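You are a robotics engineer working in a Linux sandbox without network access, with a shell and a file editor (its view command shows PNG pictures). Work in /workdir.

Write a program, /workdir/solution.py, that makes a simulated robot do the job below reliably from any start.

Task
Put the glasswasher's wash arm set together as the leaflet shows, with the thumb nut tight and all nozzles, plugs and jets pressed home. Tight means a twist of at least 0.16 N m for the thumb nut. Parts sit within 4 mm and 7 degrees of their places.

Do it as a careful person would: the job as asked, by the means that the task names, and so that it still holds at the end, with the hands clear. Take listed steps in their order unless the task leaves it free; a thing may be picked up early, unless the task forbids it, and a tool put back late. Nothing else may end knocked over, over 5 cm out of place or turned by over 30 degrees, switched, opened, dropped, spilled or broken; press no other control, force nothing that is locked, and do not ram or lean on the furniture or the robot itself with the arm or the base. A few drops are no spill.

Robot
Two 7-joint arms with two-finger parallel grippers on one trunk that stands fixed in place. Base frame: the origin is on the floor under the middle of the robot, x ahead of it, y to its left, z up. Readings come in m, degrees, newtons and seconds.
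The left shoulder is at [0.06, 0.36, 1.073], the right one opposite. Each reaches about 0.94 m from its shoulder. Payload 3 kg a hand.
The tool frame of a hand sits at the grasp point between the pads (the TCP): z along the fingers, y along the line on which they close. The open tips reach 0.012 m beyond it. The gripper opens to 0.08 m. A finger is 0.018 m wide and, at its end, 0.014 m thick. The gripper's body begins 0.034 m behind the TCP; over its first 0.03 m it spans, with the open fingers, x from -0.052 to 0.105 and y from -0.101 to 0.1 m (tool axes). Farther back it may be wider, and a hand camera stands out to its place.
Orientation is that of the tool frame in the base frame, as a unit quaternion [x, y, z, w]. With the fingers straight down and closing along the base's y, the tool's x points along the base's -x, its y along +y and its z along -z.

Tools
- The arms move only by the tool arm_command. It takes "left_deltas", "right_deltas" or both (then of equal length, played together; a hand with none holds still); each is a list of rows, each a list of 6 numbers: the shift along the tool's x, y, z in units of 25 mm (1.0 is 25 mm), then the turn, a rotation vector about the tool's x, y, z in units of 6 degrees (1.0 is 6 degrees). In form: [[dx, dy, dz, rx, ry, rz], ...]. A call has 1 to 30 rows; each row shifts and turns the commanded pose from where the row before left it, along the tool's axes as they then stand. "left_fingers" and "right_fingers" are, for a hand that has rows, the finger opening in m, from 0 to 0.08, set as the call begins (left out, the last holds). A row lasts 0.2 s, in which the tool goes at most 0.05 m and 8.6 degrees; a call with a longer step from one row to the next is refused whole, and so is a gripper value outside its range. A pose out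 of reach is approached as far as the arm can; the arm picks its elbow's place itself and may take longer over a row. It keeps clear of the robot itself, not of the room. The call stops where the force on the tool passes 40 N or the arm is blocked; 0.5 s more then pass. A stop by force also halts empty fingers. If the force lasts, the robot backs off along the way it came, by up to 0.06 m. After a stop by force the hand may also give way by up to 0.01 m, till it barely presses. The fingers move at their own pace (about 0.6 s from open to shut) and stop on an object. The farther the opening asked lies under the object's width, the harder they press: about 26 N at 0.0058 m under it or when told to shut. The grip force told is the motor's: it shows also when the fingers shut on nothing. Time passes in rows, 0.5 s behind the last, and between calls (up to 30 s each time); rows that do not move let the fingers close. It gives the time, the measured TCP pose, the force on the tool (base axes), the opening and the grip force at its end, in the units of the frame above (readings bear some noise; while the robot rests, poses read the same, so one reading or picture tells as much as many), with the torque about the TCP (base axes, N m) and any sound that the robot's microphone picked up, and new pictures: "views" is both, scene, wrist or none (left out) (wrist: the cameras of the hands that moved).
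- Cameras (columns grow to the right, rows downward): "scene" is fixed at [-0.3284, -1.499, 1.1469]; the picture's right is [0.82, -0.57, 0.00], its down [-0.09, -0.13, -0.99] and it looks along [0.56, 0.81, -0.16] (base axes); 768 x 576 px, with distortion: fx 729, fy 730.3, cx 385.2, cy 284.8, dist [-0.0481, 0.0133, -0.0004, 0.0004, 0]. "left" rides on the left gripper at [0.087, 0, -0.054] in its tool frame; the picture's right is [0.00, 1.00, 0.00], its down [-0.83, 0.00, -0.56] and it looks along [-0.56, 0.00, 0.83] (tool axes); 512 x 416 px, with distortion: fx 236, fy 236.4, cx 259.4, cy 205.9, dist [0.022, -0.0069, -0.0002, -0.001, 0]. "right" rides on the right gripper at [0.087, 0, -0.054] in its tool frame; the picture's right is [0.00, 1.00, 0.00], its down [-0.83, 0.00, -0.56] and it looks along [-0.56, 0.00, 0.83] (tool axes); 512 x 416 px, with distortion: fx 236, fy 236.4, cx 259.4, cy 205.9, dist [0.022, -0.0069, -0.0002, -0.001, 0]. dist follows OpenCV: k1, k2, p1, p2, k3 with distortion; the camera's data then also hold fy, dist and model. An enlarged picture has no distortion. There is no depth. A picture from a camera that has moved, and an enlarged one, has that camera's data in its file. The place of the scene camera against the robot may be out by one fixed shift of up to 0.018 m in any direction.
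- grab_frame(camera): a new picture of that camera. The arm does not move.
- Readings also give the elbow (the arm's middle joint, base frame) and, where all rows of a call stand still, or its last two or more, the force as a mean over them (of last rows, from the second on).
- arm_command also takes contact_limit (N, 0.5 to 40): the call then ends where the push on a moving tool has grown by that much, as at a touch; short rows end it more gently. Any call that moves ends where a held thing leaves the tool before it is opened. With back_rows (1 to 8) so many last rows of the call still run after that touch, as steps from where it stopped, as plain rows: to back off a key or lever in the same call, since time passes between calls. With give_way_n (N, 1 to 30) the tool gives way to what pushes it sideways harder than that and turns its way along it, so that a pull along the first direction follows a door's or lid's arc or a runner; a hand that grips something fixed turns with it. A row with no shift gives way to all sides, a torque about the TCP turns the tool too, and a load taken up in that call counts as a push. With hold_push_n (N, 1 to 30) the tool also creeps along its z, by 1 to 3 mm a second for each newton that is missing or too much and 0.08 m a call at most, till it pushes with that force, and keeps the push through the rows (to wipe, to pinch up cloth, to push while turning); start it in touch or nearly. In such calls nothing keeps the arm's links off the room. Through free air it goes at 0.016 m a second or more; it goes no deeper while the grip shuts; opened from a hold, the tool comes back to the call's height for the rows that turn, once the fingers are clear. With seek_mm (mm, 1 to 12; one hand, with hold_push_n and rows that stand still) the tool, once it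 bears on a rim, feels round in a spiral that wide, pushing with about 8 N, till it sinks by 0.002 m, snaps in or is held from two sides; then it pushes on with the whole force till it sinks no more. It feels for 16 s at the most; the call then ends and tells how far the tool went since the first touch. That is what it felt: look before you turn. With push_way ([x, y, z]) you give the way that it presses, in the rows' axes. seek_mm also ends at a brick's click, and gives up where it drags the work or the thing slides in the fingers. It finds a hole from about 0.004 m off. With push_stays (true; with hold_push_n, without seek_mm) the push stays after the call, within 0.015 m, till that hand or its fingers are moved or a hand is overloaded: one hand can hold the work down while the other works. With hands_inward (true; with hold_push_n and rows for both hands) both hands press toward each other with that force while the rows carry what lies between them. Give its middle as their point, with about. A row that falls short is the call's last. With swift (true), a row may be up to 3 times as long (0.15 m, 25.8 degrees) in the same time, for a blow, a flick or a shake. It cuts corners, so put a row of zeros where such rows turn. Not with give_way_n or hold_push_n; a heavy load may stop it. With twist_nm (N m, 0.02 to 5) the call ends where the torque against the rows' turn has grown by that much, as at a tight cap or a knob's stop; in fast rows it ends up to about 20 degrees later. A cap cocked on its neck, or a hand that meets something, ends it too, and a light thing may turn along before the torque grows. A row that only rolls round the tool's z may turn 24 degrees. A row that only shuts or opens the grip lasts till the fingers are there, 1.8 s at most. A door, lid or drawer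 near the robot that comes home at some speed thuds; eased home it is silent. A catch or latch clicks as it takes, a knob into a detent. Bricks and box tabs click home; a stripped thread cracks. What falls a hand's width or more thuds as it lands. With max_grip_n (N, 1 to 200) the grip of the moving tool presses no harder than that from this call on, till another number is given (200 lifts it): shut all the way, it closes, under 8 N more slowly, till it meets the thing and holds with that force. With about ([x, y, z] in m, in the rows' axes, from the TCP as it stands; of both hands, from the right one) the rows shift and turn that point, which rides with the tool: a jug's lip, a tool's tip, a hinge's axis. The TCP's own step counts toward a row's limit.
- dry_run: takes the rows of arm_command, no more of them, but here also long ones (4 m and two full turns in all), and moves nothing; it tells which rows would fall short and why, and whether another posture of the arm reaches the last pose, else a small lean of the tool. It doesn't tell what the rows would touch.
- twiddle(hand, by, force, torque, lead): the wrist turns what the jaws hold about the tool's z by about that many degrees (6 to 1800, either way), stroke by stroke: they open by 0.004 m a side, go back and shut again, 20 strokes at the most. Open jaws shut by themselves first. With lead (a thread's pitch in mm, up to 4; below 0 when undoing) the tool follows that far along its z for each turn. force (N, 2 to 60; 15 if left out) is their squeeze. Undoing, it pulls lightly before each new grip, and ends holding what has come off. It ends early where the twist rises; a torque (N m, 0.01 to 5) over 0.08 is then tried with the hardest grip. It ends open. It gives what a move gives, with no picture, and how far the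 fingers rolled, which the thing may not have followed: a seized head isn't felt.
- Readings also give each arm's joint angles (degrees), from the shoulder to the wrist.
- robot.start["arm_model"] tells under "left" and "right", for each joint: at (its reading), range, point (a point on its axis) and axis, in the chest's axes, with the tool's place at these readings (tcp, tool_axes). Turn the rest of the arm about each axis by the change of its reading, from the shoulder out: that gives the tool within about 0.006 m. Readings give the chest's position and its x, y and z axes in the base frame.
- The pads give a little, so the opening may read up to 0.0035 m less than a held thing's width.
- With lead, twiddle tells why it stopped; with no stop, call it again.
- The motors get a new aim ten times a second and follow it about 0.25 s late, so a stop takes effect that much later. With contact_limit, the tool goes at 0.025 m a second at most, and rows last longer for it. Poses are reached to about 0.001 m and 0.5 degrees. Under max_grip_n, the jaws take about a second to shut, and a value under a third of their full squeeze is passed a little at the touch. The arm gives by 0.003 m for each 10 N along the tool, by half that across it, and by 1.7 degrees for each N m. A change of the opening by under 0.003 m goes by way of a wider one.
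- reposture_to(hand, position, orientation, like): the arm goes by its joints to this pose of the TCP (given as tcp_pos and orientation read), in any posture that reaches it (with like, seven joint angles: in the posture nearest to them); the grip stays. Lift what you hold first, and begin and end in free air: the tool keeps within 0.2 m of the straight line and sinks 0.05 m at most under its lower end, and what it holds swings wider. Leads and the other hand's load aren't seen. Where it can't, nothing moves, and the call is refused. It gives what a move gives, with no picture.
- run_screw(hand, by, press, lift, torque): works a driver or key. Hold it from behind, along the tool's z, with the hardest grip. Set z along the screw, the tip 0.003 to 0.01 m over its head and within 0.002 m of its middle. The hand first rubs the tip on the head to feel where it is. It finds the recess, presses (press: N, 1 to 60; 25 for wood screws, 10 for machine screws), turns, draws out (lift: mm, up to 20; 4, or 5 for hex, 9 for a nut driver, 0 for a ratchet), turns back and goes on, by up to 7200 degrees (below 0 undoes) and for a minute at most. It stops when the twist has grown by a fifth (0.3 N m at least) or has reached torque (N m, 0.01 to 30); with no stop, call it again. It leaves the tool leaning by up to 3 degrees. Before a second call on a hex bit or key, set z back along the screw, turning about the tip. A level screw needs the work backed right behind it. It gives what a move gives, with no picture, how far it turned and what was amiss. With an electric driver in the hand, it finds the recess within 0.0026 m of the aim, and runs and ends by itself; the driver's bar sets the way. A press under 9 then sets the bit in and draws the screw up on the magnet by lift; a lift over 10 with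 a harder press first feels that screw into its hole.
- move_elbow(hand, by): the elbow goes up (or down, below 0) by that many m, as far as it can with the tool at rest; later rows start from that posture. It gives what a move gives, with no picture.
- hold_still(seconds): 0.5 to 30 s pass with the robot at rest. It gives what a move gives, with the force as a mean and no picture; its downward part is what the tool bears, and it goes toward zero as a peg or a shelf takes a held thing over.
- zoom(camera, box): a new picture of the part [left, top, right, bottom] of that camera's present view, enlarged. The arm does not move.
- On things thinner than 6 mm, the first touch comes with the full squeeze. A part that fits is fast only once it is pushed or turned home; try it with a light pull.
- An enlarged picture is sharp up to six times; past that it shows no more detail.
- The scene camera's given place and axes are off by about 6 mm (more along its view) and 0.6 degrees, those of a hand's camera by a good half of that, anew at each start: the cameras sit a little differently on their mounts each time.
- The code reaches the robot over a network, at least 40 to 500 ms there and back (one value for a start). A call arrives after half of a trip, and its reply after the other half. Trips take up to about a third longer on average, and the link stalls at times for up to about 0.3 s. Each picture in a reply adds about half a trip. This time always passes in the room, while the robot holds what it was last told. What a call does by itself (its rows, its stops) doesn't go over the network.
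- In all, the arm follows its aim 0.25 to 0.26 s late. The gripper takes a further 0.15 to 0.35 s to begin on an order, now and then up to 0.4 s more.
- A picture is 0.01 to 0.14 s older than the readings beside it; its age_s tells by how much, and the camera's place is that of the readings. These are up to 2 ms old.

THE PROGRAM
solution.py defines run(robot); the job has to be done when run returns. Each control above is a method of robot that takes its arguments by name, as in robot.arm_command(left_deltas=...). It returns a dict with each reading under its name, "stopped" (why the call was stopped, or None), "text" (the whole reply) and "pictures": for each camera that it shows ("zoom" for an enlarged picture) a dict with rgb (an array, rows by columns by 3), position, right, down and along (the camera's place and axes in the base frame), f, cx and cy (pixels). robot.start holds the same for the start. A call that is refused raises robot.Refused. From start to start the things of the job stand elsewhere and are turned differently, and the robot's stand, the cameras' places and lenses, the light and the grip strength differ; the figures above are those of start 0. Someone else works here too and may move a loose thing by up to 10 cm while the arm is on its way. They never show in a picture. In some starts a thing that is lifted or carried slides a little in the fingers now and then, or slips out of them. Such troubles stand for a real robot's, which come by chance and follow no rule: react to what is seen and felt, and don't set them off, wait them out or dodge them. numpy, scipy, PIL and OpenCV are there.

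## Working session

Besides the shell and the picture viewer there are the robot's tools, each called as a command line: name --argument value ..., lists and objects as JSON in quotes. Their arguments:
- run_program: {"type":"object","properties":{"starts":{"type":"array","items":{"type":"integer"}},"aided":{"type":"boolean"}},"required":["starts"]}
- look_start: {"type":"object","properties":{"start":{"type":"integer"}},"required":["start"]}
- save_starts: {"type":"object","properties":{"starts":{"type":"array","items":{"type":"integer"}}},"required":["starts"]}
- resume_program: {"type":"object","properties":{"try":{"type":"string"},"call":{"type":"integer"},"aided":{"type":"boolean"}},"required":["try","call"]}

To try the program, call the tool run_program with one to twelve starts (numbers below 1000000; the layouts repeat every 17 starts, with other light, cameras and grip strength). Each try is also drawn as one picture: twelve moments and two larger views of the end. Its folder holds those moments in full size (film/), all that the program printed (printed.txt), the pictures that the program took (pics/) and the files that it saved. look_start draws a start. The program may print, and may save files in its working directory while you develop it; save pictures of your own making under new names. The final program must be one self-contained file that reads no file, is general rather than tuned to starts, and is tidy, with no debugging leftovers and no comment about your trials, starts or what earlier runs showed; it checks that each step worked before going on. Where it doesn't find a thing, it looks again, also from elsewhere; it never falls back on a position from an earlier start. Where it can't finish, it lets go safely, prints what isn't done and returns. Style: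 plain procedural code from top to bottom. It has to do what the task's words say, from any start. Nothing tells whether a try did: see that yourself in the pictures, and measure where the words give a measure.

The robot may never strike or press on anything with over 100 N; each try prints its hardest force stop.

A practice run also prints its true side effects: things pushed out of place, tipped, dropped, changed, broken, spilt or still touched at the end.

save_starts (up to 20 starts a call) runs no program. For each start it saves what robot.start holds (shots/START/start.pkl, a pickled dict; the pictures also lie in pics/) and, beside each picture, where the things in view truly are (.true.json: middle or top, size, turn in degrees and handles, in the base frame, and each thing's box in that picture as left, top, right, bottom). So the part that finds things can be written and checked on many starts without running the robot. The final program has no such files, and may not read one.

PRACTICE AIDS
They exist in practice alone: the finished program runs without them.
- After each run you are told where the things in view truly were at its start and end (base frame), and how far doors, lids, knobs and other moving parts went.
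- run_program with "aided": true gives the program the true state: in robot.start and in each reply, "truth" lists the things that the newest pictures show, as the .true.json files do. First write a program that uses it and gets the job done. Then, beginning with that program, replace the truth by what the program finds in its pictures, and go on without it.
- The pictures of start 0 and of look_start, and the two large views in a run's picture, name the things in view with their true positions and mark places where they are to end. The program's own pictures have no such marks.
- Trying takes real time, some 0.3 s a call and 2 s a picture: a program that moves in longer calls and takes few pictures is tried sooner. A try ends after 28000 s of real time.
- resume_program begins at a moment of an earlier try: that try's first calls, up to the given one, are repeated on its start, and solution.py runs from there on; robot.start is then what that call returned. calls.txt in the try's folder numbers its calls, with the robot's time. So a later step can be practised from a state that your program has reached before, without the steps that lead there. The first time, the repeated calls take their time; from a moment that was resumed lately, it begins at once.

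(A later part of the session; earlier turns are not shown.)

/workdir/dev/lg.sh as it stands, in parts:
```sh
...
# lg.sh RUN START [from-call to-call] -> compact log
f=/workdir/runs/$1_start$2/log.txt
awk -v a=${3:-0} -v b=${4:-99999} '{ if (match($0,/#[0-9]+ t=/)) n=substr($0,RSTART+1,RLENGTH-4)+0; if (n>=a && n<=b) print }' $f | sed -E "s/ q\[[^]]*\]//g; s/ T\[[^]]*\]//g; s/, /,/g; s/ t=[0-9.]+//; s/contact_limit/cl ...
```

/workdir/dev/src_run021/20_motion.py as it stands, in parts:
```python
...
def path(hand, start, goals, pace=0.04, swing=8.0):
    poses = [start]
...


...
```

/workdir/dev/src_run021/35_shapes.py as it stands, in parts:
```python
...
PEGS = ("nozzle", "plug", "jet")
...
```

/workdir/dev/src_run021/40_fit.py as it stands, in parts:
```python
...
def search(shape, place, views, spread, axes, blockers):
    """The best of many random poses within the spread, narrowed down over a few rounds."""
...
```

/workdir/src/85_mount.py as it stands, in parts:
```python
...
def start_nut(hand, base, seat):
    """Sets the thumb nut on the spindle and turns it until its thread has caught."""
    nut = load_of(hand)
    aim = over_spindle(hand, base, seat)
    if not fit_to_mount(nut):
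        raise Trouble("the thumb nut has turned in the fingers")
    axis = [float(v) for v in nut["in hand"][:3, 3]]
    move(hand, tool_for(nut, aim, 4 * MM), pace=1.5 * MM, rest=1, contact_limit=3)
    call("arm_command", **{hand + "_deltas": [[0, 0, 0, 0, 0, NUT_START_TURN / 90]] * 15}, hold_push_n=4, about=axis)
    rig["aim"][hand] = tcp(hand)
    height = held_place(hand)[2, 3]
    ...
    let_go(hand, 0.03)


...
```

```bash
cd /workdir/dev; cat > slides.py <<'EOF'
from rec import *
import re
for d in sorted(glob.glob('/workdir/runs/0*_start*')):
    run,st=re.findall(r'(\d+)_start(\d+)',d)[0]
    if int(run)<12 or not os.path.exists(d+'/log.txt'): continue
    L=open(d+'/log.txt').read().split('\n'); ctx=''; z=''
    for a,b in zip(L,L[1:]):
        m=re.search(r'> take \w+ .*z\[(.*?)\]',a)
        if m: z=round(float(np.degrees(np.arccos(-float(m[1].split(',')[2])))))
        if re.match(r' *#',a): ctx='push' if 'hold_push' in a else 'move'
        A,B=(re.search(r'fit look_with_load (.*) v\[(\d+)\] s=([\d.]+) d(\[.*?\]) r(\[.*?\]) ?(.*)',x) for x in (a,b))
        if A and B and A[2]==B[2] and float(B[3])>max(float(A[3])+.095,.45) and A[1] in PEGS:
            print(run,st,A[1],'v'+A[2],'pitch',z,ctx,A[3],B[3],B[4].replace(' ',''),B[5].replace(' ',''),A[6].replace(' ',''),B[6].replace(' ',''))
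EOF
python3 slides.py; cd ..; grep -c "> press_home" runs/0{18,19,20,22}_start*/log.txt | grep -v ":0" | tr '\n' ' '
```

```text
016 18 plug v60 pitch 27 move 0.48 0.60 [-1.4,0.8,-0.7] [2.5,4.8,-0.2] err[-0.9,-0.4,-1.1] err[-1.3,-0.1,-1.8]
016 18 plug v120 pitch 45 move 0.65 0.75 [0.8,1.2,0.0] [-0.6,0.5,0.0] err[-0.8,-1.3,0.3] err[0.2,0.1,0.4]
016 18 plug v122 pitch 45 push 0.61 0.71 [0.9,1.3,0.5] [-1.1,1.0,0.1] err[-0.4,0.3,0.9] err[0.7,1.8,1.3]
016 18 plug v128 pitch 45 push 0.60 0.72 [1.1,1.4,0.5] [-1.2,1.2,0.1] err[-0.1,0.1,1.1] err[1.3,1.7,1.6]
016 18 plug v130 pitch 45 move 0.60 0.80 [-1.6,-2.0,-0.6] [1.3,-1.4,-0.2] err[1.6,2.6,1.3] err[-0.2,0.5,0.6]
016 18 plug v131 pitch 45 push 0.63 0.73 [1.1,1.2,0.4] [-1.1,1.4,0.2] err[-0.0,0.4,1.3] err[1.2,1.9,1.6]
016 18 plug v164 pitch 45 push 0.57 0.72 [1.9,1.8,0.7] [-1.0,1.1,-0.0] err[0.1,0.4,0.8] err[2.3,2.3,1.5]
016 18 plug v169 pitch 45 move 0.59 0.82 [-2.2,-1.6,-0.7] [1.0,-1.7,-0.2] err[2.2,1.9,1.7] err[-0.3,0.1,0.9]
016 18 plug v182 pitch 45 push 0.53 0.69 [0.2,1.6,0.6] [-3.4,0.6,0.1] err[-0.1,0.4,1.2] err[0.2,2.7,1.6]
016 18 plug v194 pitch 45 push 0.52 0.65 [1.0,4.2,1.7] [5.5,-1.3,-0.0] err[-0.4,1.6,1.1] err[0.3,4.7,2.6]
016 20 jet v116 pitch 24 push 0.64 0.78 [-0.5,-0.1,-0.2] [-0.7,3.7,-0.1] err? err?
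016 20 jet v117 pitch 24 move 0.60 0.71 [-0.3,0.2,-0.6] [0.2,-1.0,0.0] err? err?
016 20 jet v119 pitch 24 push 0.53 0.75 [-3.4,-0.6,4.0] [0.5,1.6,0.3] err? err?
016 20 jet v120 pitch 24 move 0.36 0.67 [-3.9,-0.5,-1.5] [0.3,-0.6,0.1] err? err?
016 20 jet v121 pitch 24 move 0.48 0.86 [5.1,0.5,-2.4] [-0.8,7.3,-0.1] err? err?
016 20 jet v123 pitch 24 move 0.76 0.86 [-1.7,-0.1,0.4] [-0.1,-0.4,-0.1] err? err?
016 20 jet v125 pitch 24 push 0.67 0.78 [2.3,0.2,-0.2] [-0.1,2.4,0.1] err? err?
016 20 jet v152 pitch 24 push 0.38 0.78 [0.1,0.1,1.8] [-0.0,-0.5,-0.1] err? err?
016 20 jet v155 pitch 24 push 0.46 0.62 [0.0,-0.1,6.3] [0.2,2.0,0.3] err? err?
016 21 jet v63 pitch 27 push 0.59 0.78 [-1.0,-0.2,0.8] [-0.6,2.9,0.2] err? err?
016 21 jet v66 pitch 27 push 0.66 0.83 [-0.7,-0.2,0.4] [-0.5,2.0,0.1] err? err?
016 21 jet v75 pitch 27 push 0.57 0.76 [-1.7,-0.7,0.8] [-1.9,4.8,-0.0] err? err?
016 21 jet v90 pitch 27 push 0.65 0.77 [-0.9,-0.5,0.7] [-1.0,2.1,0.0] err? err?
016 21 jet v96 pitch 27 push 0.30 0.69 [-0.1,-0.0,2.0] [-0.2,0.4,-0.0] err? err?
016 21 jet v100 pitch 27 move 0.52 0.66 [1.7,0.8,-0.5] [1.7,-4.3,-0.2] err? err?
016 21 jet v102 pitch 27 push 0.37 0.63 [-1.0,-0.3,3.3] [-4.4,11.1,-0.0] err? err?
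016 22 nozzle v59 pitch 45 push 0.52 0.67 [1.9,-2.1,0.9] [1.7,1.8,-0.0] err[0.8,-0.3,0.2] err[3.2,-2.8,1.0]
016 22 nozzle v68 pitch 45 push 0.33 0.58 [-1.4,1.6,8.6] [-4.1,-3.6,-0.2] err[2.4,-1.8,1.4] err[0.1,0.7,10.0]
016 22 nozzle v69 pitch 45 move 0.38 0.75 [1.1,-1.2,-9.0] [-1.3,-1.2,-0.0] err[1.1,-0.5,9.8] err[1.8,-1.4,0.9]
016 22 nozzle v72 pitch 45 move 0.58 0.74 [0.2,-0.3,-0.3] [0.5,0.1,0.2] err[1.7,-0.7,0.8] err[2.0,-1.1,0.5]
016 22 nozzle v95 pitch 45 move 0.69 0.81 [0.5,-1.0,-0.0] [-5.1,-2.8,0.1] err[1.0,0.2,0.8] err[0.9,0.3,0.8]
016 22 nozzle v96 pitch 45 move 0.60 0.74 [-0.3,0.6,0.1] [5.4,3.0,-0.2] err[0.9,0.4,0.7] err[1.2,-0.2,0.6]
016 22 nozzle v100 pitch 45 push 0.64 0.88 [0.6,-1.4,0.6] [2.9,1.5,-0.0] err[0.6,-0.3,0.5] err[1.6,-2.4,0.9]
016 22 nozzle v102 pitch 45 move 0.66 0.81 [-0.9,1.9,-0.6] [-1.0,-0.4,-0.1] err[2.3,-2.0,1.4] err[1.3,0.0,0.9]
016 22 jet v169 pitch 36 push 0.60 0.72 [-1.3,-1.1,0.0] [-3.2,3.9,-0.1] err? err?
016 22 jet v172 pitch 36 push 0.61 0.80 [0.0,0.1,2.4] [2.0,-2.7,0.1] err? err?
016 22 jet v184 pitch 36 push 0.55 0.71 [-0.6,-0.5,-0.1] [-1.4,2.1,-0.0] err? err?
016 22 jet v187 pitch 36 push 0.47 0.83 [-2.1,-1.5,-0.4] [-4.6,7.0,-0.0] err? err?
016 22 jet v199 pitch 36 push 0.44 0.84 [1.3,1.0,0.3] [3.6,-5.4,0.0] err? err?
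016 22 plug v216 pitch 0 move 0.70 0.80 [0.8,-1.2,0.5] [-3.2,-2.6,0.0] err[-1.8,1.5,-1.0] err[-1.6,0.9,-0.5]
016 28 nozzle v67 pitch 45 push 0.58 0.72 [0.9,-1.2,0.5] [1.8,1.1,0.2] err[0.1,-1.2,0.9] err[1.2,-2.8,1.3]
016 28 nozzle v77 pitch 45 move 0.45 0.63 [-1.1,1.2,-0.9] [-4.5,-3.7,-0.2] err[1.3,-1.8,1.9] err[-0.5,0.3,1.0]
016 28 nozzle v81 pitch 45 move 0.52 0.67 [0.9,-1.0,0.5] [-0.5,-0.4,-0.0] err[-1.1,0.5,0.1] err[-0.3,-0.4,0.3]
016 28 nozzle v99 pitch 45 push 0.67 0.87 [2.8,-2.8,1.2] [-0.3,-0.4,0.1] err[-0.4,-0.2,1.2] err[2.2,-3.0,2.2]
016 28 nozzle v101 pitch 45 move 0.64 0.76 [-2.6,2.7,-1.0] [0.2,0.6,-0.2] err[2.3,-3.3,2.3] err[-0.2,-0.6,1.3]
016 28 nozzle v102 pitch 45 push 0.63 0.83 [1.8,-1.9,0.7] [-2.1,-2.2,0.1] err[-0.5,-0.6,1.5] err[0.8,-2.0,2.0]
016 28 nozzle v103 pitch 45 move 0.58 0.72 [-0.9,0.9,-0.5] [3.4,3.2,0.1] err[1.1,-2.5,2.0] err[1.0,-2.4,1.5]
016 28 nozzle v106 pitch 45 move 0.54 0.68 [-1.0,1.0,-0.7] [-4.5,-4.2,-0.2] err[0.7,-1.5,1.2] err[-1.2,0.4,0.3]
016 28 nozzle v108 pitch 45 push 0.46 0.80 [1.3,-1.4,0.9] [0.6,0.1,0.3] err[-1.1,0.3,1.2] err[0.3,-1.3,2.2]
016 28 nozzle v109 pitch 45 move 0.59 0.75 [-0.8,0.8,-0.4] [3.8,3.8,-0.0] err[0.7,-1.5,1.6] err[0.7,-1.6,1.2]
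016 28 nozzle v117 pitch 45 push 0.52 0.70 [-2.0,1.9,1.9] [1.7,2.1,-0.2] err[-0.1,-0.9,1.3] err[-1.6,0.7,2.9]
016 28 nozzle v118 pitch 45 move 0.34 0.67 [0.7,-0.8,-2.2] [-1.7,-2.1,0.2] err[-1.9,0.6,2.5] err[-1.6,0.2,0.4]
016 28 nozzle v129 pitch 45 push 0.53 0.74 [4.0,-3.9,0.5] [-1.6,-1.8,0.1] err[-1.2,-0.0,1.6] err[2.4,-3.6,2.2]
016 28 nozzle v130 pitch 45 move 0.49 0.65 [-2.1,2.0,-1.0] [-3.3,-3.5,0.1] err[2.2,-3.8,1.7] err[-0.6,-1.0,0.8]
016 30 plug v145 pitch 45 move 0.53 0.72 [0.9,0.9,-0.3] [1.5,-1.7,-0.1] err[-0.7,-1.3,0.6] err[-0.2,-0.7,0.5]
016 30 plug v146 pitch 45 move 0.57 0.72 [-0.0,0.1,0.2] [-1.6,2.2,0.3] err[-0.5,-0.1,0.4] err[0.0,0.2,0.3]
016 30 jet v196 pitch 12 move 0.63 0.81 [1.1,0.5,1.0] [2.5,-5.6,-0.1] err? err?
016 30 jet v197 pitch 12 move 0.62 0.76 [-0.9,-0.4,1.5] [0.3,-0.8,0.0] err? err?
016 31 plug v54 pitch 12 move 0.19 0.89 [1.0,-1.0,-1.8] [-1.9,-1.8,-0.0] err[-3.3,3.3,0.8] err[-2.7,2.7,-1.0]
016 31 plug v55 pitch 12 move 0.72 0.85 [0.6,-0.7,0.4] [-1.1,-0.2,0.0] err[-1.8,2.6,-0.5] err[-1.3,2.2,-0.1]
016 31 plug v79 pitch 0 move 0.54 0.85 [-1.5,1.6,-0.2] [2.8,2.8,0.1] err[-1.3,1.9,-0.2] err[-2.1,2.9,-0.5]
016 31 plug v84 pitch 0 push 0.58 0.77 [-1.1,1.2,-0.7] [2.2,1.8,0.1] err[-2.5,2.4,-1.4] err[-3.3,3.3,-2.1]
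016 31 plug v87 pitch 0 push 0.52 0.87 [1.9,-2.0,1.0] [-4.6,-4.5,-0.1] err[-3.0,3.6,-2.6] err[-1.9,2.5,-1.6]
016 31 plug v90 pitch 0 push 0.61 0.71 [1.4,-1.5,1.2] [-0.7,0.7,0.0] err[-1.8,2.7,-0.9] err[-0.2,1.3,0.3]
016 31 jet v106 pitch 12 move 0.64 0.79 [1.4,1.0,-0.3] [2.1,-2.9,-0.0] err? err?
016 31 jet v117 pitch 12 push 0.46 0.73 [0.1,0.2,1.1] [0.1,-0.4,0.0] err? err?
016 33 jet v86 pitch 45 push 0.36 0.51 [-1.2,-0.5,0.1] [-1.8,6.1,-0.0] err? err?
016 33 jet v116 pitch 45 push 0.17 0.78 [-0.6,0.8,5.8] [1.2,-2.7,0.3] err? err?
016 33 jet v145 pitch 45 push 0.64 0.76 [0.1,1.7,0.5] [3.6,-0.0,0.2] err? err?
016 33 jet v166 pitch 45 move 0.60 0.73 [-0.0,0.8,-0.3] [3.7,0.4,0.2] err? err?
016 33 jet v168 pitch 45 push 0.48 0.86 [-0.1,-0.4,0.8] [0.0,0.2,0.1] err? err?
016 33 jet v169 pitch 45 move 0.64 0.79 [0.1,-2.1,-0.8] [2.2,-0.0,-0.0] err? err?
016 33 jet v170 pitch 45 move 0.63 0.75 [-0.0,0.1,0.5] [-6.9,0.0,-0.0] err? err?
016 33 jet v177 pitch 45 push 0.56 0.77 [0.0,0.4,0.6] [-4.6,-0.2,-0.1] err? err?
016 33 jet v196 pitch 45 move 0.67 0.84 [0.1,-0.1,-0.5] [2.4,0.1,0.1] err? err?
017 35 nozzle v91 pitch 0 push 0.57 0.69 [0.3,-0.3,-0.2] [-1.5,-1.5,0.0] err[-1.8,-0.8,0.2] err[-1.8,-0.7,0.0]
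017 35 plug v113 pitch 27 move 0.52 0.73 [-1.4,0.8,0.8] [2.1,5.1,-0.5] err[-1.3,-0.7,-1.2] err[-1.5,-0.4,-0.5]
017 35 plug v114 pitch 27 move 0.58 0.68 [0.1,-0.1,-1.5] [-0.1,-0.1,-0.0] err[-1.3,-1.0,-0.8] err[-1.1,-1.2,-2.2]
017 35 jet v134 pitch 0 push 0.69 0.79 [-1.1,-1.2,-0.5] [-1.8,1.3,0.0] err[1.2,1.0,0.5] err[0.3,0.1,0.0]
017 35 jet v135 pitch 0 push 0.34 0.74 [-1.8,-2.2,1.1] [-3.8,3.3,0.0] err[0.5,1.2,-1.3] err[-0.6,-0.2,-0.4]
017 35 jet v136 pitch 0 move 0.63 0.80 [-1.1,-1.2,0.6] [-4.7,3.7,0.0] err[-0.2,-0.5,-1.0] err[-0.5,-0.7,-0.5]
017 35 jet v141 pitch 0 push 0.66 0.81 [0.8,1.1,0.5] [2.2,-1.3,-0.0] err[-0.4,-0.7,-0.4] err[0.2,0.0,0.1]
017 35 jet v151 pitch 0 push 0.53 0.70 [-0.4,-0.5,0.2] [0.2,0.0,-0.0] err[-0.0,0.2,-0.6] err[-0.3,-0.2,-0.6]
017 35 jet v162 pitch 0 push 0.64 0.78 [0.0,0.6,1.2] [-1.4,0.4,0.1] err[0.6,-0.9,0.8] err[0.8,0.1,1.6]
017 35 jet v177 pitch 12 push 0.67 0.77 [-0.8,-0.6,0.5] [-2.7,3.6,-0.1] err? err?
017 35 jet v180 pitch 12 push 0.56 0.81 [1.4,1.0,0.4] [2.2,-2.9,0.2] err? err?
017 38 nozzle v90 pitch 12 push 0.56 0.66 [0.1,-0.5,-0.6] [-3.2,-1.1,-0.0] err[-1.0,-0.7,0.6] err[-1.0,-0.6,0.0]
017 38 nozzle v126 pitch 24 push 0.60 0.71 [-1.7,3.1,4.1] [4.9,1.9,0.3] err[-0.3,-0.1,0.4] err[-1.7,2.0,4.4]
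017 38 nozzle v127 pitch 24 move 0.22 0.75 [1.6,-2.9,-4.0] [-2.2,-1.0,-0.0] err[-1.6,2.9,4.1] err[-0.2,0.5,0.2]
017 38 jet v160 pitch 12 move 0.30 0.82 [-0.1,-0.1,-1.4] [0.0,-0.8,0.0] err? err?
017 38 jet v169 pitch 45 move 0.51 0.85 [0.2,0.1,-1.2] [0.5,-0.4,-0.0] err? err?
017 39 nozzle v123 pitch 45 move 0.58 0.81 [-0.3,-0.2,-0.7] [-2.5,2.7,0.2] err[-0.8,-1.0,1.0] err[-0.5,-0.7,0.3]
017 39 nozzle v125 pitch 45 push 0.48 0.77 [0.1,0.1,0.6] [4.1,-5.2,-0.0] err[-0.2,-0.3,0.7] err[-1.2,-1.2,1.3]
017 39 plug v134 pitch 0 push 0.66 0.77 [2.4,1.1,-1.2] [1.9,-3.4,-0.1] err[0.1,0.0,0.5] err[1.8,0.8,-0.6]
017 41 nozzle v97 pitch 45 push 0.48 0.60 [0.3,-3.5,1.1] [-2.2,-0.0,-0.1] err[1.5,-1.1,0.7] err[1.7,-4.2,1.7]
017 41 nozzle v131 pitch 27 push 0.71 0.88 [0.4,-0.8,-2.2] [-1.6,-0.7,-0.2] err[-0.9,1.8,-0.2] err[-0.6,1.2,-2.3]
017 41 plug v143 pitch 12 push 0.64 0.76 [0.5,-0.8,-1.2] [2.0,1.1,0.0] err[1.3,-1.3,-0.3] err[2.0,-2.5,-1.4]
017 41 jet v174 pitch 24 move 0.69 0.80 [0.4,0.3,0.6] [2.1,-2.2,-0.0] err? err?
017 42 nozzle v98 pitch 0 push 0.51 0.69 [0.1,-0.6,-0.3] [-3.6,-0.8,0.0] err[-1.9,1.4,-0.3] err[-2.0,1.6,-0.7]
017 42 nozzle v104 pitch 0 push 0.68 0.80 [0.7,2.3,-0.6] [3.7,-0.8,0.2] err[-0.5,2.5,-0.3] err[-0.0,3.9,-1.0]
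017 42 nozzle v110 pitch 0 push 0.71 0.84 [0.1,-0.3,-0.4] [-3.1,-0.9,-0.1] err[-2.0,1.7,0.3] err[-2.1,2.1,-0.1]
017 43 nozzle v93 pitch 12 push 0.64 0.78 [-0.5,-0.3,0.3] [-1.6,2.6,-0.0] err[0.3,0.3,-0.1] err[0.3,0.3,0.3]
017 43 plug v113 pitch 45 move 0.43 0.79 [-0.7,3.6,-1.6] [3.2,0.7,0.1] err[1.1,-2.7,1.5] err[0.5,0.2,-0.2]
017 43 jet v121 pitch 0 push 0.60 0.76 [0.1,0.2,1.4] [4.4,-4.3,0.0] err? err?
017 43 jet v133 pitch 0 push 0.62 0.72 [-0.1,-0.2,0.7] [2.1,-2.1,0.0] err? err?
017 43 jet v137 pitch 24 move 0.45 0.87 [0.4,0.3,-0.8] [-0.3,-0.1,-0.1] err[-0.7,0.9,1.8] err[-0.5,1.1,1.1]
017 43 jet v139 pitch 24 push 0.70 0.82 [1.0,0.6,0.7] [1.2,-1.8,0.0] err[0.0,0.5,1.0] err[0.7,0.9,1.7]
017 47 nozzle v67 pitch 12 move 0.64 0.90 [-1.2,0.8,-2.5] [-0.1,-0.1,-0.0] err[-0.1,2.2,1.1] err[-1.6,3.1,-1.2]
017 47 nozzle v73 pitch 0 move 0.38 0.92 [0.1,-0.1,-2.0] [1.9,1.5,0.0] err[-0.4,-0.5,1.6] err[0.1,-1.2,-0.4]
017 47 nozzle v87 pitch 0 push 0.54 0.71 [0.6,-0.7,-0.1] [-2.8,-2.6,-0.0] err[-0.1,2.1,0.2] err[-0.0,1.9,0.1]
017 47 plug v117 pitch 12 move 0.36 0.88 [-0.3,0.3,-3.2] [-2.1,-1.7,-0.1] err[-0.2,2.2,1.7] err[-1.0,3.0,-1.3]
017 47 plug v122 pitch 12 push 0.76 0.88 [0.9,-0.8,0.5] [-1.2,-0.9,-0.1] err[-0.7,2.5,-1.6] err[-0.0,1.9,-1.1]
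017 47 jet v134 pitch 0 move 0.75 0.88 [0.2,0.2,0.4] [1.8,-2.0,0.0] err? err?
017 47 jet v139 pitch 0 push 0.69 0.83 [0.1,0.2,1.1] [2.7,-2.5,0.0] err? err?
017 47 jet v143 pitch 0 push 0.65 0.82 [-0.9,-1.0,0.0] [-4.8,4.4,-0.0] err? err?
017 47 jet v150 pitch 0 move 0.29 0.93 [-0.1,-0.1,-1.6] [0.0,0.2,-0.0] err? err?
017 47 jet v161 pitch 12 push 0.60 0.85 [-1.1,-1.2,1.0] [-1.5,1.1,-0.0] err[1.0,0.7,-0.3] err[0.1,-0.1,0.6]
017 47 jet v164 pitch 12 push 0.66 0.83 [1.3,1.4,-1.2] [2.3,-2.0,0.0] err[1.0,-0.4,1.2] err[2.0,0.5,0.1]
017 47 jet v167 pitch 12 push 0.61 0.80 [-1.3,-1.4,1.5] [-0.5,-0.1,0.0] err[1.2,0.9,0.3] err[-0.1,-0.4,1.7]
017 47 jet v174 pitch 12 push 0.35 0.83 [0.4,0.4,2.3] [0.0,0.3,0.0] err? err?
017 47 jet v178 pitch 12 push 0.66 0.80 [-0.9,-1.0,2.3] [-7.2,7.0,0.2] err? err?
017 50 nozzle v93 pitch 27 push 0.63 0.85 [0.2,-0.4,-3.1] [3.1,1.8,0.1] err[-1.4,-0.4,-0.3] err[-1.0,-1.1,-3.4]
017 50 jet v114 pitch 0 push 0.39 0.52 [-0.9,-0.6,-0.0] [-1.9,2.8,-0.0] err? err?
017 50 jet v128 pitch 0 push 0.47 0.65 [-0.2,-0.1,2.3] [3.0,-4.4,-0.1] err? err?
018 52 nozzle v54 pitch 12 move 0.29 0.87 [0.4,-0.3,-1.9] [0.1,-0.2,-0.0]  
018 52 nozzle v60 pitch 12 push 0.49 0.77 [0.5,-0.5,1.3] [-1.5,-1.6,-0.0]  
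018 52 nozzle v68 pitch 12 move 0.74 0.84 [0.3,-0.3,-0.3] [0.3,0.3,-0.0]  
018 52 nozzle v87 pitch 0 move 0.35 0.90 [0.0,-0.1,-2.1] [-1.8,-1.4,0.1]  
018 52 plug v98 pitch 0 move 0.55 0.88 [0.0,-0.0,-1.5] [-1.4,-1.1,0.0]  
018 52 plug v100 pitch 0 push 0.59 0.73 [-0.5,0.5,-0.6] [-1.8,-1.3,0.0]  
018 52 plug v110 pitch 27 push 0.49 0.64 [-0.8,0.4,-1.9] [2.9,4.6,-0.5]  
018 52 jet v115 pitch 12 push 0.66 0.86 [0.4,0.4,-0.7] [2.5,-3.3,-0.0]  
018 52 jet v123 pitch 12 push 0.71 0.83 [1.6,1.3,1.0] [1.8,-2.1,-0.0]  
018 52 jet v135 pitch 12 push 0.74 0.89 [-1.6,-1.4,2.2] [0.2,-0.2,-0.0]  
018 52 jet v145 pitch 12 push 0.43 0.87 [-1.2,-0.9,3.1] [-6.3,8.8,0.1]  
018 52 jet v162 pitch 0 push 0.70 0.84 [-0.8,-2.1,1.2] [-2.5,0.9,-0.1]  
018 52 jet v175 pitch 45 push 0.68 0.82 [-0.2,-0.8,-0.2] [0.5,0.0,0.2]  
018 52 jet v182 pitch 45 push 0.36 0.93 [-0.2,-1.2,0.8] [-4.7,1.0,-0.4]  
018 53 jet v128 pitch 0 push 0.71 0.88 [-0.0,-0.0,0.8] [2.0,-2.7,0.0]  
018 54 nozzle v61 pitch 12 push 0.62 0.83 [0.8,0.0,-0.4] [-0.1,2.6,-0.0]  
018 54 nozzle v69 pitch 12 push 0.70 0.81 [0.5,0.0,0.8] [-0.2,3.3,-0.1]  
018 54 nozzle v74 pitch 0 push 0.64 0.81 [-2.2,-0.2,0.4] [-0.1,4.3,-0.1]  
018 54 nozzle v84 pitch 0 push 0.76 0.89 [0.8,0.1,0.3] [0.3,-4.4,-0.0]  
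018 54 jet v108 pitch 24 push 0.28 0.76 [0.1,0.1,2.3] [2.5,0.8,-0.1]  
018 54 jet v121 pitch 27 push 0.55 0.71 [-0.3,1.1,-3.9] [-0.7,-0.2,0.1]  
018 55 nozzle v64 pitch 12 move 0.70 0.80 [0.4,-1.1,0.4] [-0.2,-0.8,-0.2]  
018 55 nozzle v68 pitch 12 push 0.66 0.80 [-0.0,0.6,0.2] [3.1,0.4,-0.0]  
018 55 nozzle v94 pitch 0 push 0.59 0.73 [-0.0,0.1,-1.0] [-5.2,-1.5,-0.1]  
018 55 plug v116 pitch 12 push 0.29 0.54 [-0.0,-0.7,-2.7] [8.7,-0.4,0.4]  
018 56 nozzle v56 pitch 12 push 0.80 0.92 [-0.7,0.7,-1.2] [0.2,0.1,0.0]  
018 56 nozzle v79 pitch 0 push 0.74 0.85 [0.8,-0.8,1.2] [1.4,1.6,-0.0]  
018 56 plug v104 pitch 0 push 0.49 0.78 [-1.1,1.0,-0.7] [-0.7,-0.8,-0.0]  
018 56 jet v139 pitch 27 move 0.66 0.76 [0.6,0.7,-1.9] [1.1,-1.4,-0.3]  
018 59 nozzle v63 pitch 12 move 0.75 0.87 [-0.0,0.7,0.1] [0.8,-0.1,0.1]  
018 59 nozzle v65 pitch 12 move 0.72 0.85 [-0.2,1.0,0.1] [3.7,0.7,0.1]  
018 59 plug v103 pitch 0 push 0.52 0.87 [-0.6,2.3,-0.7] [4.2,1.4,-0.0]  
018 59 jet v121 pitch 47 push 0.48 0.58 [0.5,-0.2,-1.6] [-0.5,-2.8,0.2]  
018 59 jet v122 pitch 47 push 0.40 0.67 [2.5,-0.7,-3.5] [-2.4,-8.6,-0.0]  
018 59 jet v131 pitch 45 move 0.44 0.83 [-0.5,1.0,-2.0] [3.4,0.8,0.0]  
018 62 nozzle v56 pitch 12 push 0.69 0.81 [0.6,-1.0,-0.2] [-2.4,-1.6,-0.1]  
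018 62 nozzle v71 pitch 0 push 0.64 0.74 [0.7,-1.4,0.1] [-2.7,-1.4,-0.1]  
018 62 nozzle v82 pitch 45 push 0.59 0.78 [-0.0,0.0,0.4] [3.8,-0.2,0.4]  
018 62 plug v86 pitch 0 move 0.72 0.83 [0.4,-0.6,0.2] [-2.2,-1.2,-0.0]  
< truncated lines 164-224 >
...3 [0.2,-0.6,-0.4] [2.5,1.3,-0.0]  
019 77 nozzle v68 pitch 0 push 0.54 0.71 [0.3,-1.0,-0.6] [-4.9,-1.7,-0.1]  
019 77 nozzle v77 pitch 0 move 0.68 0.83 [0.2,-0.7,-0.0] [-2.2,-0.7,-0.1]  
019 77 nozzle v85 pitch 0 move 0.76 0.87 [0.6,-0.5,0.2] [-0.9,-1.3,0.0]  
019 77 plug v96 pitch 0 move 0.74 0.85 [-0.7,-0.3,0.0] [-2.2,3.2,0.0]  
019 77 plug v98 pitch 0 move 0.74 0.94 [1.0,0.5,-0.1] [1.0,-2.0,-0.0]  
019 77 plug v100 pitch 0 push 0.73 0.86 [1.2,0.6,-0.6] [-0.6,1.3,0.0]  
019 77 plug v101 pitch 0 move 0.69 0.86 [-2.0,-1.1,0.7] [-0.9,1.7,0.0]  
019 77 plug v103 pitch 0 push 0.60 0.80 [0.7,0.3,0.1] [1.6,-2.8,0.0]  
019 77 plug v121 pitch 12 push 0.72 0.87 [0.4,0.0,-0.4] [-0.2,1.3,0.0]  
019 77 plug v140 pitch 27 push 0.57 0.75 [2.5,3.6,-3.0] [10.4,-7.1,0.2]  
019 77 plug v142 pitch 27 move 0.63 0.74 [-1.8,-2.6,2.8] [-7.7,5.0,0.1]  
019 77 plug v144 pitch 27 push 0.63 0.74 [2.4,3.5,-1.6] [8.7,-5.6,-0.1]  
019 77 plug v145 pitch 27 move 0.37 0.71 [-0.7,-1.1,1.6] [0.1,-0.1,0.0]  
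019 78 nozzle v76 pitch 0 push 0.72 0.84 [1.0,-0.5,0.0] [-1.0,-2.0,-0.0]  
019 78 plug v89 pitch 0 move 0.63 0.80 [0.1,-0.1,-0.2] [-1.6,-1.7,0.0]  
019 78 jet v106 pitch 12 push 0.51 0.80 [-0.3,-0.4,1.4] [4.8,-3.4,-0.1]  
019 79 nozzle v63 pitch 12 push 0.69 0.84 [0.1,0.1,-0.1] [2.7,1.3,0.1]  
019 79 nozzle v68 pitch 12 push 0.59 0.82 [-0.3,0.4,-0.4] [-1.8,-1.4,-0.0]  
019 79 nozzle v83 pitch 12 push 0.70 0.85 [-0.1,0.0,-0.7] [-2.3,-0.4,0.1]  
019 79 nozzle v84 pitch 12 push 0.52 0.82 [0.1,-0.7,1.0] [-2.5,-0.7,0.1]  
019 79 plug v103 pitch 12 move 0.69 0.90 [-0.7,1.2,-1.5] [-0.5,0.1,-0.1]  
019 79 plug v105 pitch 12 push 0.70 0.84 [0.1,-0.2,-0.7] [-2.9,-1.5,0.0]  
019 79 plug v109 pitch 12 push 0.74 0.87 [-0.2,0.2,0.5] [1.9,1.0,0.0]  
019 79 plug v120 pitch 0 push 0.71 0.89 [-0.3,0.3,-0.3] [3.0,2.3,-0.0]  
019 79 plug v123 pitch 0 push 0.62 0.87 [0.5,-0.9,0.1] [-3.0,-1.7,-0.1]  
019 80 nozzle v106 pitch 0 move 0.18 0.88 [0.2,-0.1,-3.5] [-0.9,-0.9,0.0]  
019 80 nozzle v107 pitch 0 move 0.73 0.83 [-0.5,0.3,-0.7] [-1.1,-1.2,0.0]  
019 80 nozzle v114 pitch 0 move 0.66 0.83 [0.2,-0.8,0.2] [-2.0,-0.5,-0.0]  
019 80 nozzle v115 pitch 0 push 0.68 0.80 [-0.2,0.6,-0.0] [1.5,0.5,0.1]  
019 80 nozzle v120 pitch 0 push 0.60 0.71 [0.4,-0.4,-0.2] [-1.2,-1.8,-0.1]  
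019 80 nozzle v125 pitch 27 move 0.58 0.69 [-0.5,0.5,-2.2] [1.7,2.4,-0.2]  
019 80 plug v142 pitch 0 move 0.47 0.82 [-0.6,1.1,-0.2] [-3.4,-1.6,0.0]  
019 80 plug v144 pitch 0 push 0.59 0.82 [-1.1,1.8,-0.6] [2.7,1.7,0.0]  
019 80 plug v147 pitch 0 move 0.63 0.83 [0.2,-0.4,-0.1] [-2.5,-1.7,0.0]  
019 80 plug v149 pitch 0 push 0.63 0.73 [-1.3,2.1,-0.6] [2.3,1.6,-0.0]  
019 80 jet v167 pitch 24 move 0.61 0.86 [-0.4,-0.0,-0.6] [-0.9,6.8,-0.0]  
019 81 nozzle v76 pitch 12 push 0.62 0.74 [0.6,-1.1,0.1] [-1.0,-0.7,-0.0]  
019 81 nozzle v96 pitch 0 push 0.63 0.73 [0.0,-0.1,-0.7] [-2.2,-1.3,-0.0]  
019 81 nozzle v100 pitch 27 move 0.72 0.92 [-0.1,0.0,-2.6] [1.0,1.5,0.1]  
019 81 jet v128 pitch 0 push 0.73 0.83 [-1.4,-0.6,0.5] [-0.3,0.6,-0.0]  
019 83 nozzle v62 pitch 12 push 0.50 0.75 [-0.6,0.6,0.7] [2.8,2.7,-0.1]  
019 83 plug v105 pitch 0 push 0.66 0.76 [-0.3,0.3,-0.4] [-1.1,-1.3,-0.0]  
019 83 jet v125 pitch 12 push 0.68 0.78 [-0.6,-0.6,0.7] [-0.8,0.8,-0.0]  
020 101 nozzle v61 pitch 0 move 0.59 0.73 [-0.4,0.7,-1.4] [-3.0,-1.6,-0.0]  
020 101 nozzle v62 pitch 0 push 0.59 0.70 [-0.2,0.3,0.2] [1.6,0.9,0.0]  
020 101 nozzle v69 pitch 12 push 0.70 0.86 [1.2,-1.1,-0.4] [-0.0,0.2,-0.1]  
020 101 nozzle v78 pitch 0 move 0.67 0.80 [0.3,-0.5,-0.1] [-2.0,-1.2,0.0]  
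020 101 nozzle v80 pitch 0 push 0.50 0.70 [-0.5,0.8,0.2] [2.2,1.6,0.1]  
020 101 nozzle v85 pitch 0 move 0.70 0.81 [-0.0,0.1,-0.7] [-2.2,-1.3,-0.0]  
020 101 nozzle v86 pitch 0 push 0.52 0.71 [-0.4,0.7,0.2] [2.5,1.7,0.0]  
020 101 plug v96 pitch 0 push 0.61 0.83 [0.4,-0.7,-1.1] [1.5,1.1,0.0]  
020 101 plug v99 pitch 0 push 0.73 0.90 [0.9,-1.4,-0.5] [-1.5,-1.1,-0.0]  
020 101 plug v105 pitch 0 push 0.55 0.71 [-0.8,2.6,-0.4] [2.4,0.6,-0.1]  
020 101 plug v107 pitch 0 move 0.46 0.78 [0.7,-2.7,1.6] [-0.7,-0.5,0.0]  
020 101 plug v108 pitch 0 push 0.47 0.70 [-0.6,2.0,-0.3] [4.3,1.6,-0.1]  
020 101 jet v114 pitch 0 push 0.72 0.88 [-1.3,-0.8,0.2] [-1.7,2.9,0.0]  
020 101 jet v118 pitch 0 push 0.67 0.86 [-1.4,-1.1,1.2] [-1.8,2.1,0.0]  
020 101 jet v127 pitch 0 push 0.44 0.91 [-2.6,-0.9,1.3] [-2.5,6.9,-0.3]  
020 101 jet v134 pitch 0 push 0.49 0.85 [-2.4,-1.8,1.1] [-3.6,5.1,0.1]  
020 101 jet v137 pitch 0 push 0.79 0.90 [0.2,0.1,0.5] [2.0,-2.4,-0.0]  
020 101 jet v148 pitch 45 push 0.60 0.79 [-0.1,-0.7,-0.1] [2.1,-0.2,0.5]  
020 101 jet v175 pitch 45 move 0.68 0.80 [-0.3,1.5,-0.3] [1.9,0.4,0.0]  
020 86 nozzle v65 pitch 0 move 0.75 0.86 [-0.2,0.2,-0.8] [-1.7,-1.6,-0.1]  
020 86 nozzle v66 pitch 0 push 0.67 0.79 [0.1,-0.1,0.4] [1.7,1.3,0.0]  
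020 86 nozzle v67 pitch 0 push 0.37 0.67 [-0.6,0.6,1.2] [1.1,1.1,0.1]  
020 86 plug v93 pitch 0 push 0.54 0.75 [-0.9,1.0,-0.7] [-1.6,-1.3,0.0]  
020 86 jet v110 pitch 12 move 0.74 0.89 [-0.1,-0.1,0.7] [-1.6,1.9,-0.0]  
020 86 jet v112 pitch 12 push 0.49 0.84 [0.4,0.4,3.4] [-0.3,-0.2,-0.0]  
020 86 jet v122 pitch 0 push 0.50 0.72 [1.0,0.9,-0.1] [2.2,-3.2,0.1]  
020 87 nozzle v79 pitch 12 push 0.70 0.88 [0.6,-0.5,-0.2] [1.7,1.5,0.1]  
020 87 nozzle v93 pitch 0 move 0.28 0.83 [-0.0,-0.0,-1.8] [-1.0,-0.6,0.0]  
020 87 plug v108 pitch 0 move 0.59 0.77 [1.8,-1.8,1.0] [-1.7,-1.6,-0.0]  
020 87 plug v117 pitch 12 push 0.61 0.90 [-0.2,0.3,-1.2] [-3.8,-3.1,-0.0]  
020 87 jet v133 pitch 0 move 0.70 0.84 [-0.9,-0.8,0.0] [-2.8,3.1,-0.1]  
020 87 jet v134 pitch 0 move 0.38 0.86 [-0.5,-0.6,-1.2] [0.5,-0.9,0.0]  
020 87 jet v139 pitch 0 push 0.71 0.87 [-0.4,-0.3,-0.4] [-2.3,2.2,-0.0]  
020 87 jet v142 pitch 0 move 0.26 0.84 [-0.4,-0.3,-1.0] [0.3,0.1,-0.0]  
020 88 nozzle v62 pitch 12 push 0.48 0.73 [-1.4,-0.0,0.5] [-0.1,7.1,0.3]  
020 88 nozzle v73 pitch 0 move 0.49 0.87 [0.5,0.1,-1.5] [0.2,0.2,0.0]  
020 88 nozzle v75 pitch 0 push 0.72 0.83 [-1.2,-0.1,0.4] [0.3,-0.5,0.0]  
020 88 nozzle v80 pitch 0 push 0.70 0.81 [1.9,0.1,0.5] [0.3,-2.9,0.0]  
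020 88 plug v96 pitch 0 move 0.64 0.85 [-0.2,0.0,-0.5] [0.4,5.0,-0.1]  
020 88 plug v98 pitch 0 push 0.48 0.82 [0.9,0.0,0.1] [0.2,-3.1,0.1]  
020 88 plug v101 pitch 12 move 0.62 0.91 [-0.7,-0.0,-2.0] [-0.1,-1.3,-0.0]  
020 88 jet v119 pitch 27 move 0.49 0.60 [0.5,-0.5,-2.7] [-2.5,-2.0,0.4]  
020 89 nozzle v64 pitch 12 move 0.60 0.72 [0.7,-1.2,0.3] [-0.9,-0.4,0.0]  
020 89 plug v97 pitch 12 move 0.62 0.90 [-1.1,1.7,-1.8] [0.2,0.0,0.0]  
020 89 plug v102 pitch 12 push 0.76 0.87 [-0.3,0.4,-0.6] [-0.6,-0.4,0.0]  
020 89 plug v110 pitch 0 push 0.54 0.77 [0.6,-0.5,1.0] [1.0,1.6,-0.1]  
020 89 jet v117 pitch 0 move 0.68 0.78 [-0.3,-0.2,-0.3] [-1.3,1.6,-0.0]  
020 89 jet v140 pitch 45 push 0.69 0.80 [-0.1,0.1,0.1] [-2.0,-0.7,-0.3]  
020 89 jet v141 pitch 45 push 0.11 0.59 [0.4,-0.2,5.4] [-3.1,-1.7,-0.0]  
020 89 jet v146 pitch 45 move 0.49 0.62 [0.1,-0.1,0.3] [3.1,1.3,0.1]  
020 89 jet v147 pitch 45 move 0.28 0.54 [0.6,-1.3,-5.1] [-1.8,-0.9,0.1]  
020 89 jet v148 pitch 45 push 0.36 0.61 [-0.6,1.8,4.8] [0.9,0.6,-0.2]  
020 89 jet v150 pitch 45 move 0.33 0.54 [0.5,-1.1,-4.2] [5.4,2.4,0.1]  
020 89 jet v154 pitch 45 move 0.35 0.49 [1.7,-3.5,-3.9] [-6.3,-1.9,-0.9]  
020 90 nozzle v61 pitch 12 push 0.62 0.76 [1.2,-1.2,0.1] [-1.9,-1.6,0.1]  
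020 90 nozzle v71 pitch 0 push 0.66 0.77 [1.4,-1.4,0.7] [-1.0,-1.3,-0.0]  
020 90 nozzle v76 pitch 0 push 0.56 0.74 [0.8,-0.7,0.0] [-2.3,-2.7,-0.0]  
020 90 nozzle v86 pitch 45 push 0.73 0.87 [0.0,0.4,-0.2] [1.7,0.1,-0.1]  
020 90 plug v101 pitch 0 push 0.57 0.69 [0.3,-0.4,-0.4] [-1.9,-3.2,-0.0]  
020 90 jet v121 pitch 12 push 0.69 0.80 [-0.3,-0.3,-0.9] [-3.2,3.0,-0.0]  
020 90 jet v125 pitch 12 push 0.45 0.77 [0.6,0.9,1.5] [2.6,-2.2,0.1]  
020 90 jet v138 pitch 27 push 0.45 0.75 [0.5,-0.6,1.0] [-2.2,-1.7,-0.0]  
020 92 nozzle v70 pitch 12 move 0.74 0.85 [-0.9,1.8,-2.5] [-1.5,-0.8,0.0]  
020 92 jet v121 pitch 0 push 0.69 0.81 [0.3,0.3,1.1] [-2.1,2.5,-0.0]  
020 93 nozzle v56 pitch 0 push 0.59 0.75 [0.1,-0.3,-1.6] [-7.4,-1.5,-0.2]  
020 93 nozzle v70 pitch 0 move 0.75 0.85 [0.4,-0.5,-0.0] [-1.3,-1.5,0.0]  
020 93 nozzle v76 pitch 0 push 0.55 0.76 [0.1,-0.6,-0.7] [-5.5,-1.2,0.0]  
020 93 plug v91 pitch 0 move 0.58 0.81 [0.3,-1.8,0.8] [-1.6,-0.4,-0.0]  
020 93 plug v95 pitch 0 push 0.61 0.79 [-0.3,2.0,-1.0] [-1.7,-0.2,0.0]  
020 93 plug v103 pitch 0 push 0.77 0.91 [-0.3,1.9,-1.3] [0.3,-0.2,0.0]  
020 93 jet v120 pitch 12 push 0.74 0.85 [1.9,0.3,1.1] [0.4,-2.3,0.0]  
020 93 jet v125 pitch 47 push 0.52 0.62 [0.3,0.0,-2.3] [-0.2,-1.5,0.0]  
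020 93 jet v131 pitch 47 push 0.46 0.65 [2.6,-0.3,-5.6] [-1.2,-8.7,-0.1]  
020 93 jet v133 pitch 47 move 0.59 0.77 [-2.2,0.4,-2.0] [0.9,3.9,0.0]  
020 93 jet v142 pitch 45 push 0.31 0.51 [0.1,0.3,1.5] [-7.6,-0.4,0.8]  
020 93 jet v147 pitch 45 move 0.55 0.65 [-0.5,1.9,-0.6] [15.3,3.0,-0.2]  
020 93 jet v149 pitch 45 move 0.55 0.66 [0.1,-0.7,-0.2] [-1.5,-0.1,0.1]  
020 93 jet v150 pitch 45 move 0.44 0.68 [-0.6,3.0,1.3] [11.1,2.6,0.1]  
020 94 nozzle v64 pitch 0 move 0.51 0.85 [0.4,-1.1,-1.0] [-3.1,-1.6,-0.0]  
020 94 nozzle v76 pitch 0 push 0.57 0.72 [0.1,-0.5,-0.8] [-4.0,-1.7,0.1]  
020 94 nozzle v80 pitch 0 move 0.78 0.90 [0.2,-0.2,-0.2] [-1.7,-1.3,0.0]  
020 94 nozzle v81 pitch 0 push 0.66 0.77 [0.2,-0.2,0.6] [2.3,1.5,-0.1]  
020 94 plug v109 pitch 45 move 0.66 0.80 [-0.3,0.9,-0.1] [2.6,1.2,0.2]  
020 94 plug v110 pitch 45 move 0.65 0.81 [0.4,-1.0,-0.1] [-4.6,-1.8,0.1]  
020 94 jet v120 pitch 0 move 0.75 0.85 [0.3,0.0,0.6] [1.3,-3.1,0.0]  
020 94 jet v127 pitch 12 push 0.79 0.90 [1.6,0.3,1.1] [0.1,-0.5,0.0]  
020 94 jet v133 pitch 12 push 0.51 0.87 [-2.9,-1.6,1.4] [-6.2,11.9,-0.1]  
020 94 jet v136 pitch 12 push 0.76 0.88 [-1.5,-0.8,1.4] [0.8,-1.8,0.0]  
020 94 jet v141 pitch 24 push 0.67 0.84 [2.3,0.6,0.9] [0.9,-4.2,0.1]  
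020 98 nozzle v80 pitch 12 push 0.66 0.86 [0.3,-0.3,-0.2] [1.6,1.5,0.0]  
020 98 nozzle v98 pitch 0 push 0.73 0.83 [0.8,-0.8,1.2] [1.0,1.3,0.0]  
020 98 nozzle v103 pitch 27 push 0.66 0.84 [0.7,-0.5,-3.2] [0.4,0.9,-0.1]  
020 98 plug v106 pitch 12 move 0.60 0.73 [-1.3,0.7,-1.9] [-1.4,-2.1,-0.0]  
020 98 plug v109 pitch 12 move 0.61 0.80 [-1.0,0.5,-0.0] [1.6,2.9,0.0]  
020 98 plug v115 pitch 12 push 0.66 0.78 [-0.7,0.4,-0.7] [-0.8,-1.0,-0.1]  
020 98 jet v125 pitch 0 push 0.71 0.82 [-0.6,-1.1,-0.1] [-3.4,1.8,-0.3]  
020 98 jet v140 pitch 12 push 0.49 0.83 [1.5,0.9,-0.5] [3.0,-5.4,0.1]  
020 99 nozzle v56 pitch 24 push 0.70 0.83 [-0.3,1.1,-1.0] [1.9,0.6,0.0]  
020 99 nozzle v64 pitch 12 move 0.73 0.84 [1.0,-0.9,0.5] [-0.1,-0.3,-0.0]  
020 99 plug v96 pitch 12 move 0.62 0.86 [1.1,-1.3,1.0] [-1.1,-1.4,0.0]  
020 99 plug v97 pitch 12 push 0.64 0.77 [-1.4,1.8,-1.1] [2.1,1.6,-0.0]  
020 99 jet v109 pitch 0 push 0.69 0.87 [-1.6,-1.2,0.7] [-2.0,2.2,-0.1]  
020 99 jet v114 pitch 0 push 0.54 0.70 [0.5,0.4,-0.3] [1.3,-2.1,0.1]  
020 99 jet v127 pitch 24 push 0.75 0.87 [0.7,0.2,1.3] [-0.4,1.4,0.0]  
022 105 nozzle v61 pitch 12 push 0.69 0.84 [1.7,1.1,0.3] [3.3,-4.5,-0.2] err[0.4,-0.2,0.4] err[1.2,0.3,0.5]
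022 105 nozzle v63 pitch 12 move 0.67 0.85 [-1.2,-0.7,-0.1] [-2.7,4.7,0.2] err[2.4,1.6,0.6] err[2.2,1.4,0.4]
022 105 nozzle v76 pitch 0 push 0.52 0.89 [-0.8,-0.9,-0.3] [-6.1,5.8,0.3] err[1.1,2.2,-0.6] err[1.6,2.5,-1.3]
022 108 nozzle v56 pitch 12 push 0.69 0.85 [0.7,-0.6,-0.3] [0.9,1.0,-0.0] err[1.6,-1.3,0.5] err[2.5,-2.1,0.1]
022 108 nozzle v74 pitch 0 push 0.56 0.78 [1.2,-1.2,0.1] [-2.6,-2.6,0.0] err[-1.5,3.1,0.5] err[-0.9,2.4,0.6]
022 108 nozzle v79 pitch 12 push 0.62 0.87 [-0.3,0.3,-1.7] [-4.0,-2.3,0.1] err[-1.2,2.9,0.1] err[-2.0,4.2,-1.6]
022 108 plug v89 pitch 0 push 0.64 0.75 [0.4,-0.3,-0.3] [-2.7,-3.1,-0.0] err[-2.0,2.1,0.6] err[-2.3,2.2,0.4]
022 108 plug v92 pitch 0 push 0.54 0.73 [0.1,-0.2,0.7] [3.3,1.7,0.1] err[-2.0,2.3,-0.1] err[-1.6,1.6,0.7]
022 108 plug v100 pitch 12 push 0.62 0.77 [0.3,-0.1,-1.1] [-3.6,-3.6,-0.1] err[-2.5,2.2,-0.0] err[-3.0,2.8,-1.1]
022 108 jet v113 pitch 0 push 0.58 0.68 [0.6,0.7,-0.1] [1.5,-2.1,0.1] err? err?
022 108 jet v121 pitch 12 push 0.73 0.86 [-0.9,-0.8,2.2] [2.1,-2.5,0.0] err? err?
022 108 jet v137 pitch 0 push 0.71 0.84 [-1.0,-1.0,0.6] [-1.7,1.7,-0.0] err? err?
022 114 nozzle v69 pitch 36 move 0.65 0.79 [0.1,0.2,-3.5] [-2.9,0.7,0.1] err[-0.3,0.9,0.8] err[-0.2,1.7,-2.7]
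022 120 plug v100 pitch 0 move 0.69 0.88 [0.4,-0.5,0.1] [-1.8,-1.6,0.0] err[-1.5,0.7,-0.2] err[-1.5,0.6,-0.1]
022 120 jet v107 pitch 12 push 0.69 0.89 [-0.0,-0.0,1.8] [-2.5,3.0,-0.0] err? err?
022 120 jet v123 pitch 12 push 0.73 0.83 [1.0,0.8,0.9] [0.3,-0.3,0.0] err? err?
022 120 jet v124 pitch 12 push 0.66 0.89 [0.2,0.1,1.9] [-2.3,2.7,-0.0] err? err?
022 124 nozzle v61 pitch 12 push 0.63 0.86 [0.6,-0.7,-0.1] [-2.0,-1.8,-0.0] err[-1.5,0.8,0.9] err[-1.2,0.5,0.8]
022 124 nozzle v71 pitch 0 push 0.59 0.71 [0.5,-0.6,-0.3] [-2.7,-2.6,-0.0] err[-1.6,1.7,0.7] err[-1.7,1.7,0.4]
022 124 nozzle v79 pitch 0 move 0.77 0.87 [0.8,-0.9,-0.8] [0.4,0.2,0.0] err[1.7,-0.4,-0.2] err[2.6,-1.3,-0.9]
022 124 nozzle v86 pitch 0 push 0.55 0.72 [1.0,-1.0,-0.1] [-2.7,-2.5,-0.0] err[-1.0,1.8,0.0] err[-0.5,1.4,-0.0]
022 124 plug v100 pitch 12 push 0.71 0.93 [-0.5,0.6,-1.3] [-1.9,-2.0,-0.0] err[-1.3,1.2,0.1] err[-2.3,2.2,-1.0]
022 124 plug v107 pitch 0 push 0.59 0.76 [-0.8,0.8,-0.8] [-2.2,-2.2,-0.0] err[-1.1,1.6,-0.1] err[-2.4,2.9,-0.7]
022 124 jet v112 pitch 36 push 0.60 0.86 [0.9,0.8,0.3] [3.0,-3.1,-0.0] err? err?
022 124 jet v132 pitch 12 push 0.66 0.86 [-1.4,1.0,0.2] [2.1,2.9,0.1] err[0.9,0.2,0.2] err[0.1,0.8,0.5]
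022 124 jet v137 pitch 12 push 0.59 0.79 [1.2,-0.8,-0.4] [-3.1,-4.5,-0.0] err? err?
022 127 nozzle v74 pitch 27 move 0.66 0.84 [-0.1,0.1,-1.4] [0.5,1.3,0.1] err[-0.5,-0.3,-0.2] err[-0.4,-0.3,-1.5]
022 127 plug v92 pitch 0 push 0.73 0.86 [-0.1,0.6,0.1] [0.3,1.0,0.1] err[-0.0,0.0,-0.2] err[-0.1,0.5,-0.2]
022 127 plug v100 pitch 0 push 0.71 0.84 [-0.6,2.8,-1.3] [3.1,0.8,0.0] err[0.2,-0.5,0.2] err[-0.3,1.7,-1.1]
022 127 jet v108 pitch 0 push 0.71 0.85 [-0.5,-0.1,0.9] [0.5,-2.6,-0.0] err? err?
022 127 jet v114 pitch 12 push 0.57 0.83 [-0.2,0.1,2.2] [0.6,6.2,-0.2] err? err?
022 127 jet v128 pitch 36 move 0.61 0.73 [-0.1,0.0,-2.3] [-0.2,-1.9,-0.1] err? err?
022 127 jet v132 pitch 36 move 0.61 0.83 [-0.4,0.1,-5.5] [0.2,-3.5,0.2] err? err?
022 127 jet v134 pitch 36 push 0.64 0.74 [-1.1,0.1,2.6] [0.1,4.7,-0.1] err? err?
runs/018_start52/log.txt:2 runs/018_start54/log.txt:2 runs/018_start55/log.txt:6 runs/018_start56/log.txt:2 runs/018_start62/log.txt:1 runs/018_start67/log.txt:3 runs/019_start71/log.txt:1 runs/019_start72/log.txt:4 runs/019_start74/log.txt:2 runs/019_start77/log.txt:1 runs/019_start78/log.txt:1 runs/019_start79/log.txt:2 runs/019_start80/log.txt:2 runs/019_start81/log.txt:1 runs/019_start83/log.txt:2 runs/020_start101/log.txt:3 runs/020_start86/log.txt:2 runs/020_start87/log.txt:3 runs/020_start88/log.txt:2 runs/020_start89/log.txt:2 runs/020_start90/log.txt:3 runs/020_start92/log.txt:1 runs/020_start99/log.txt:1 runs/022_start105/log.txt:3 runs/022_start120/log.txt:3 runs/022_start124/log.txt:1 runs/022_start127/log.txt:2 
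```

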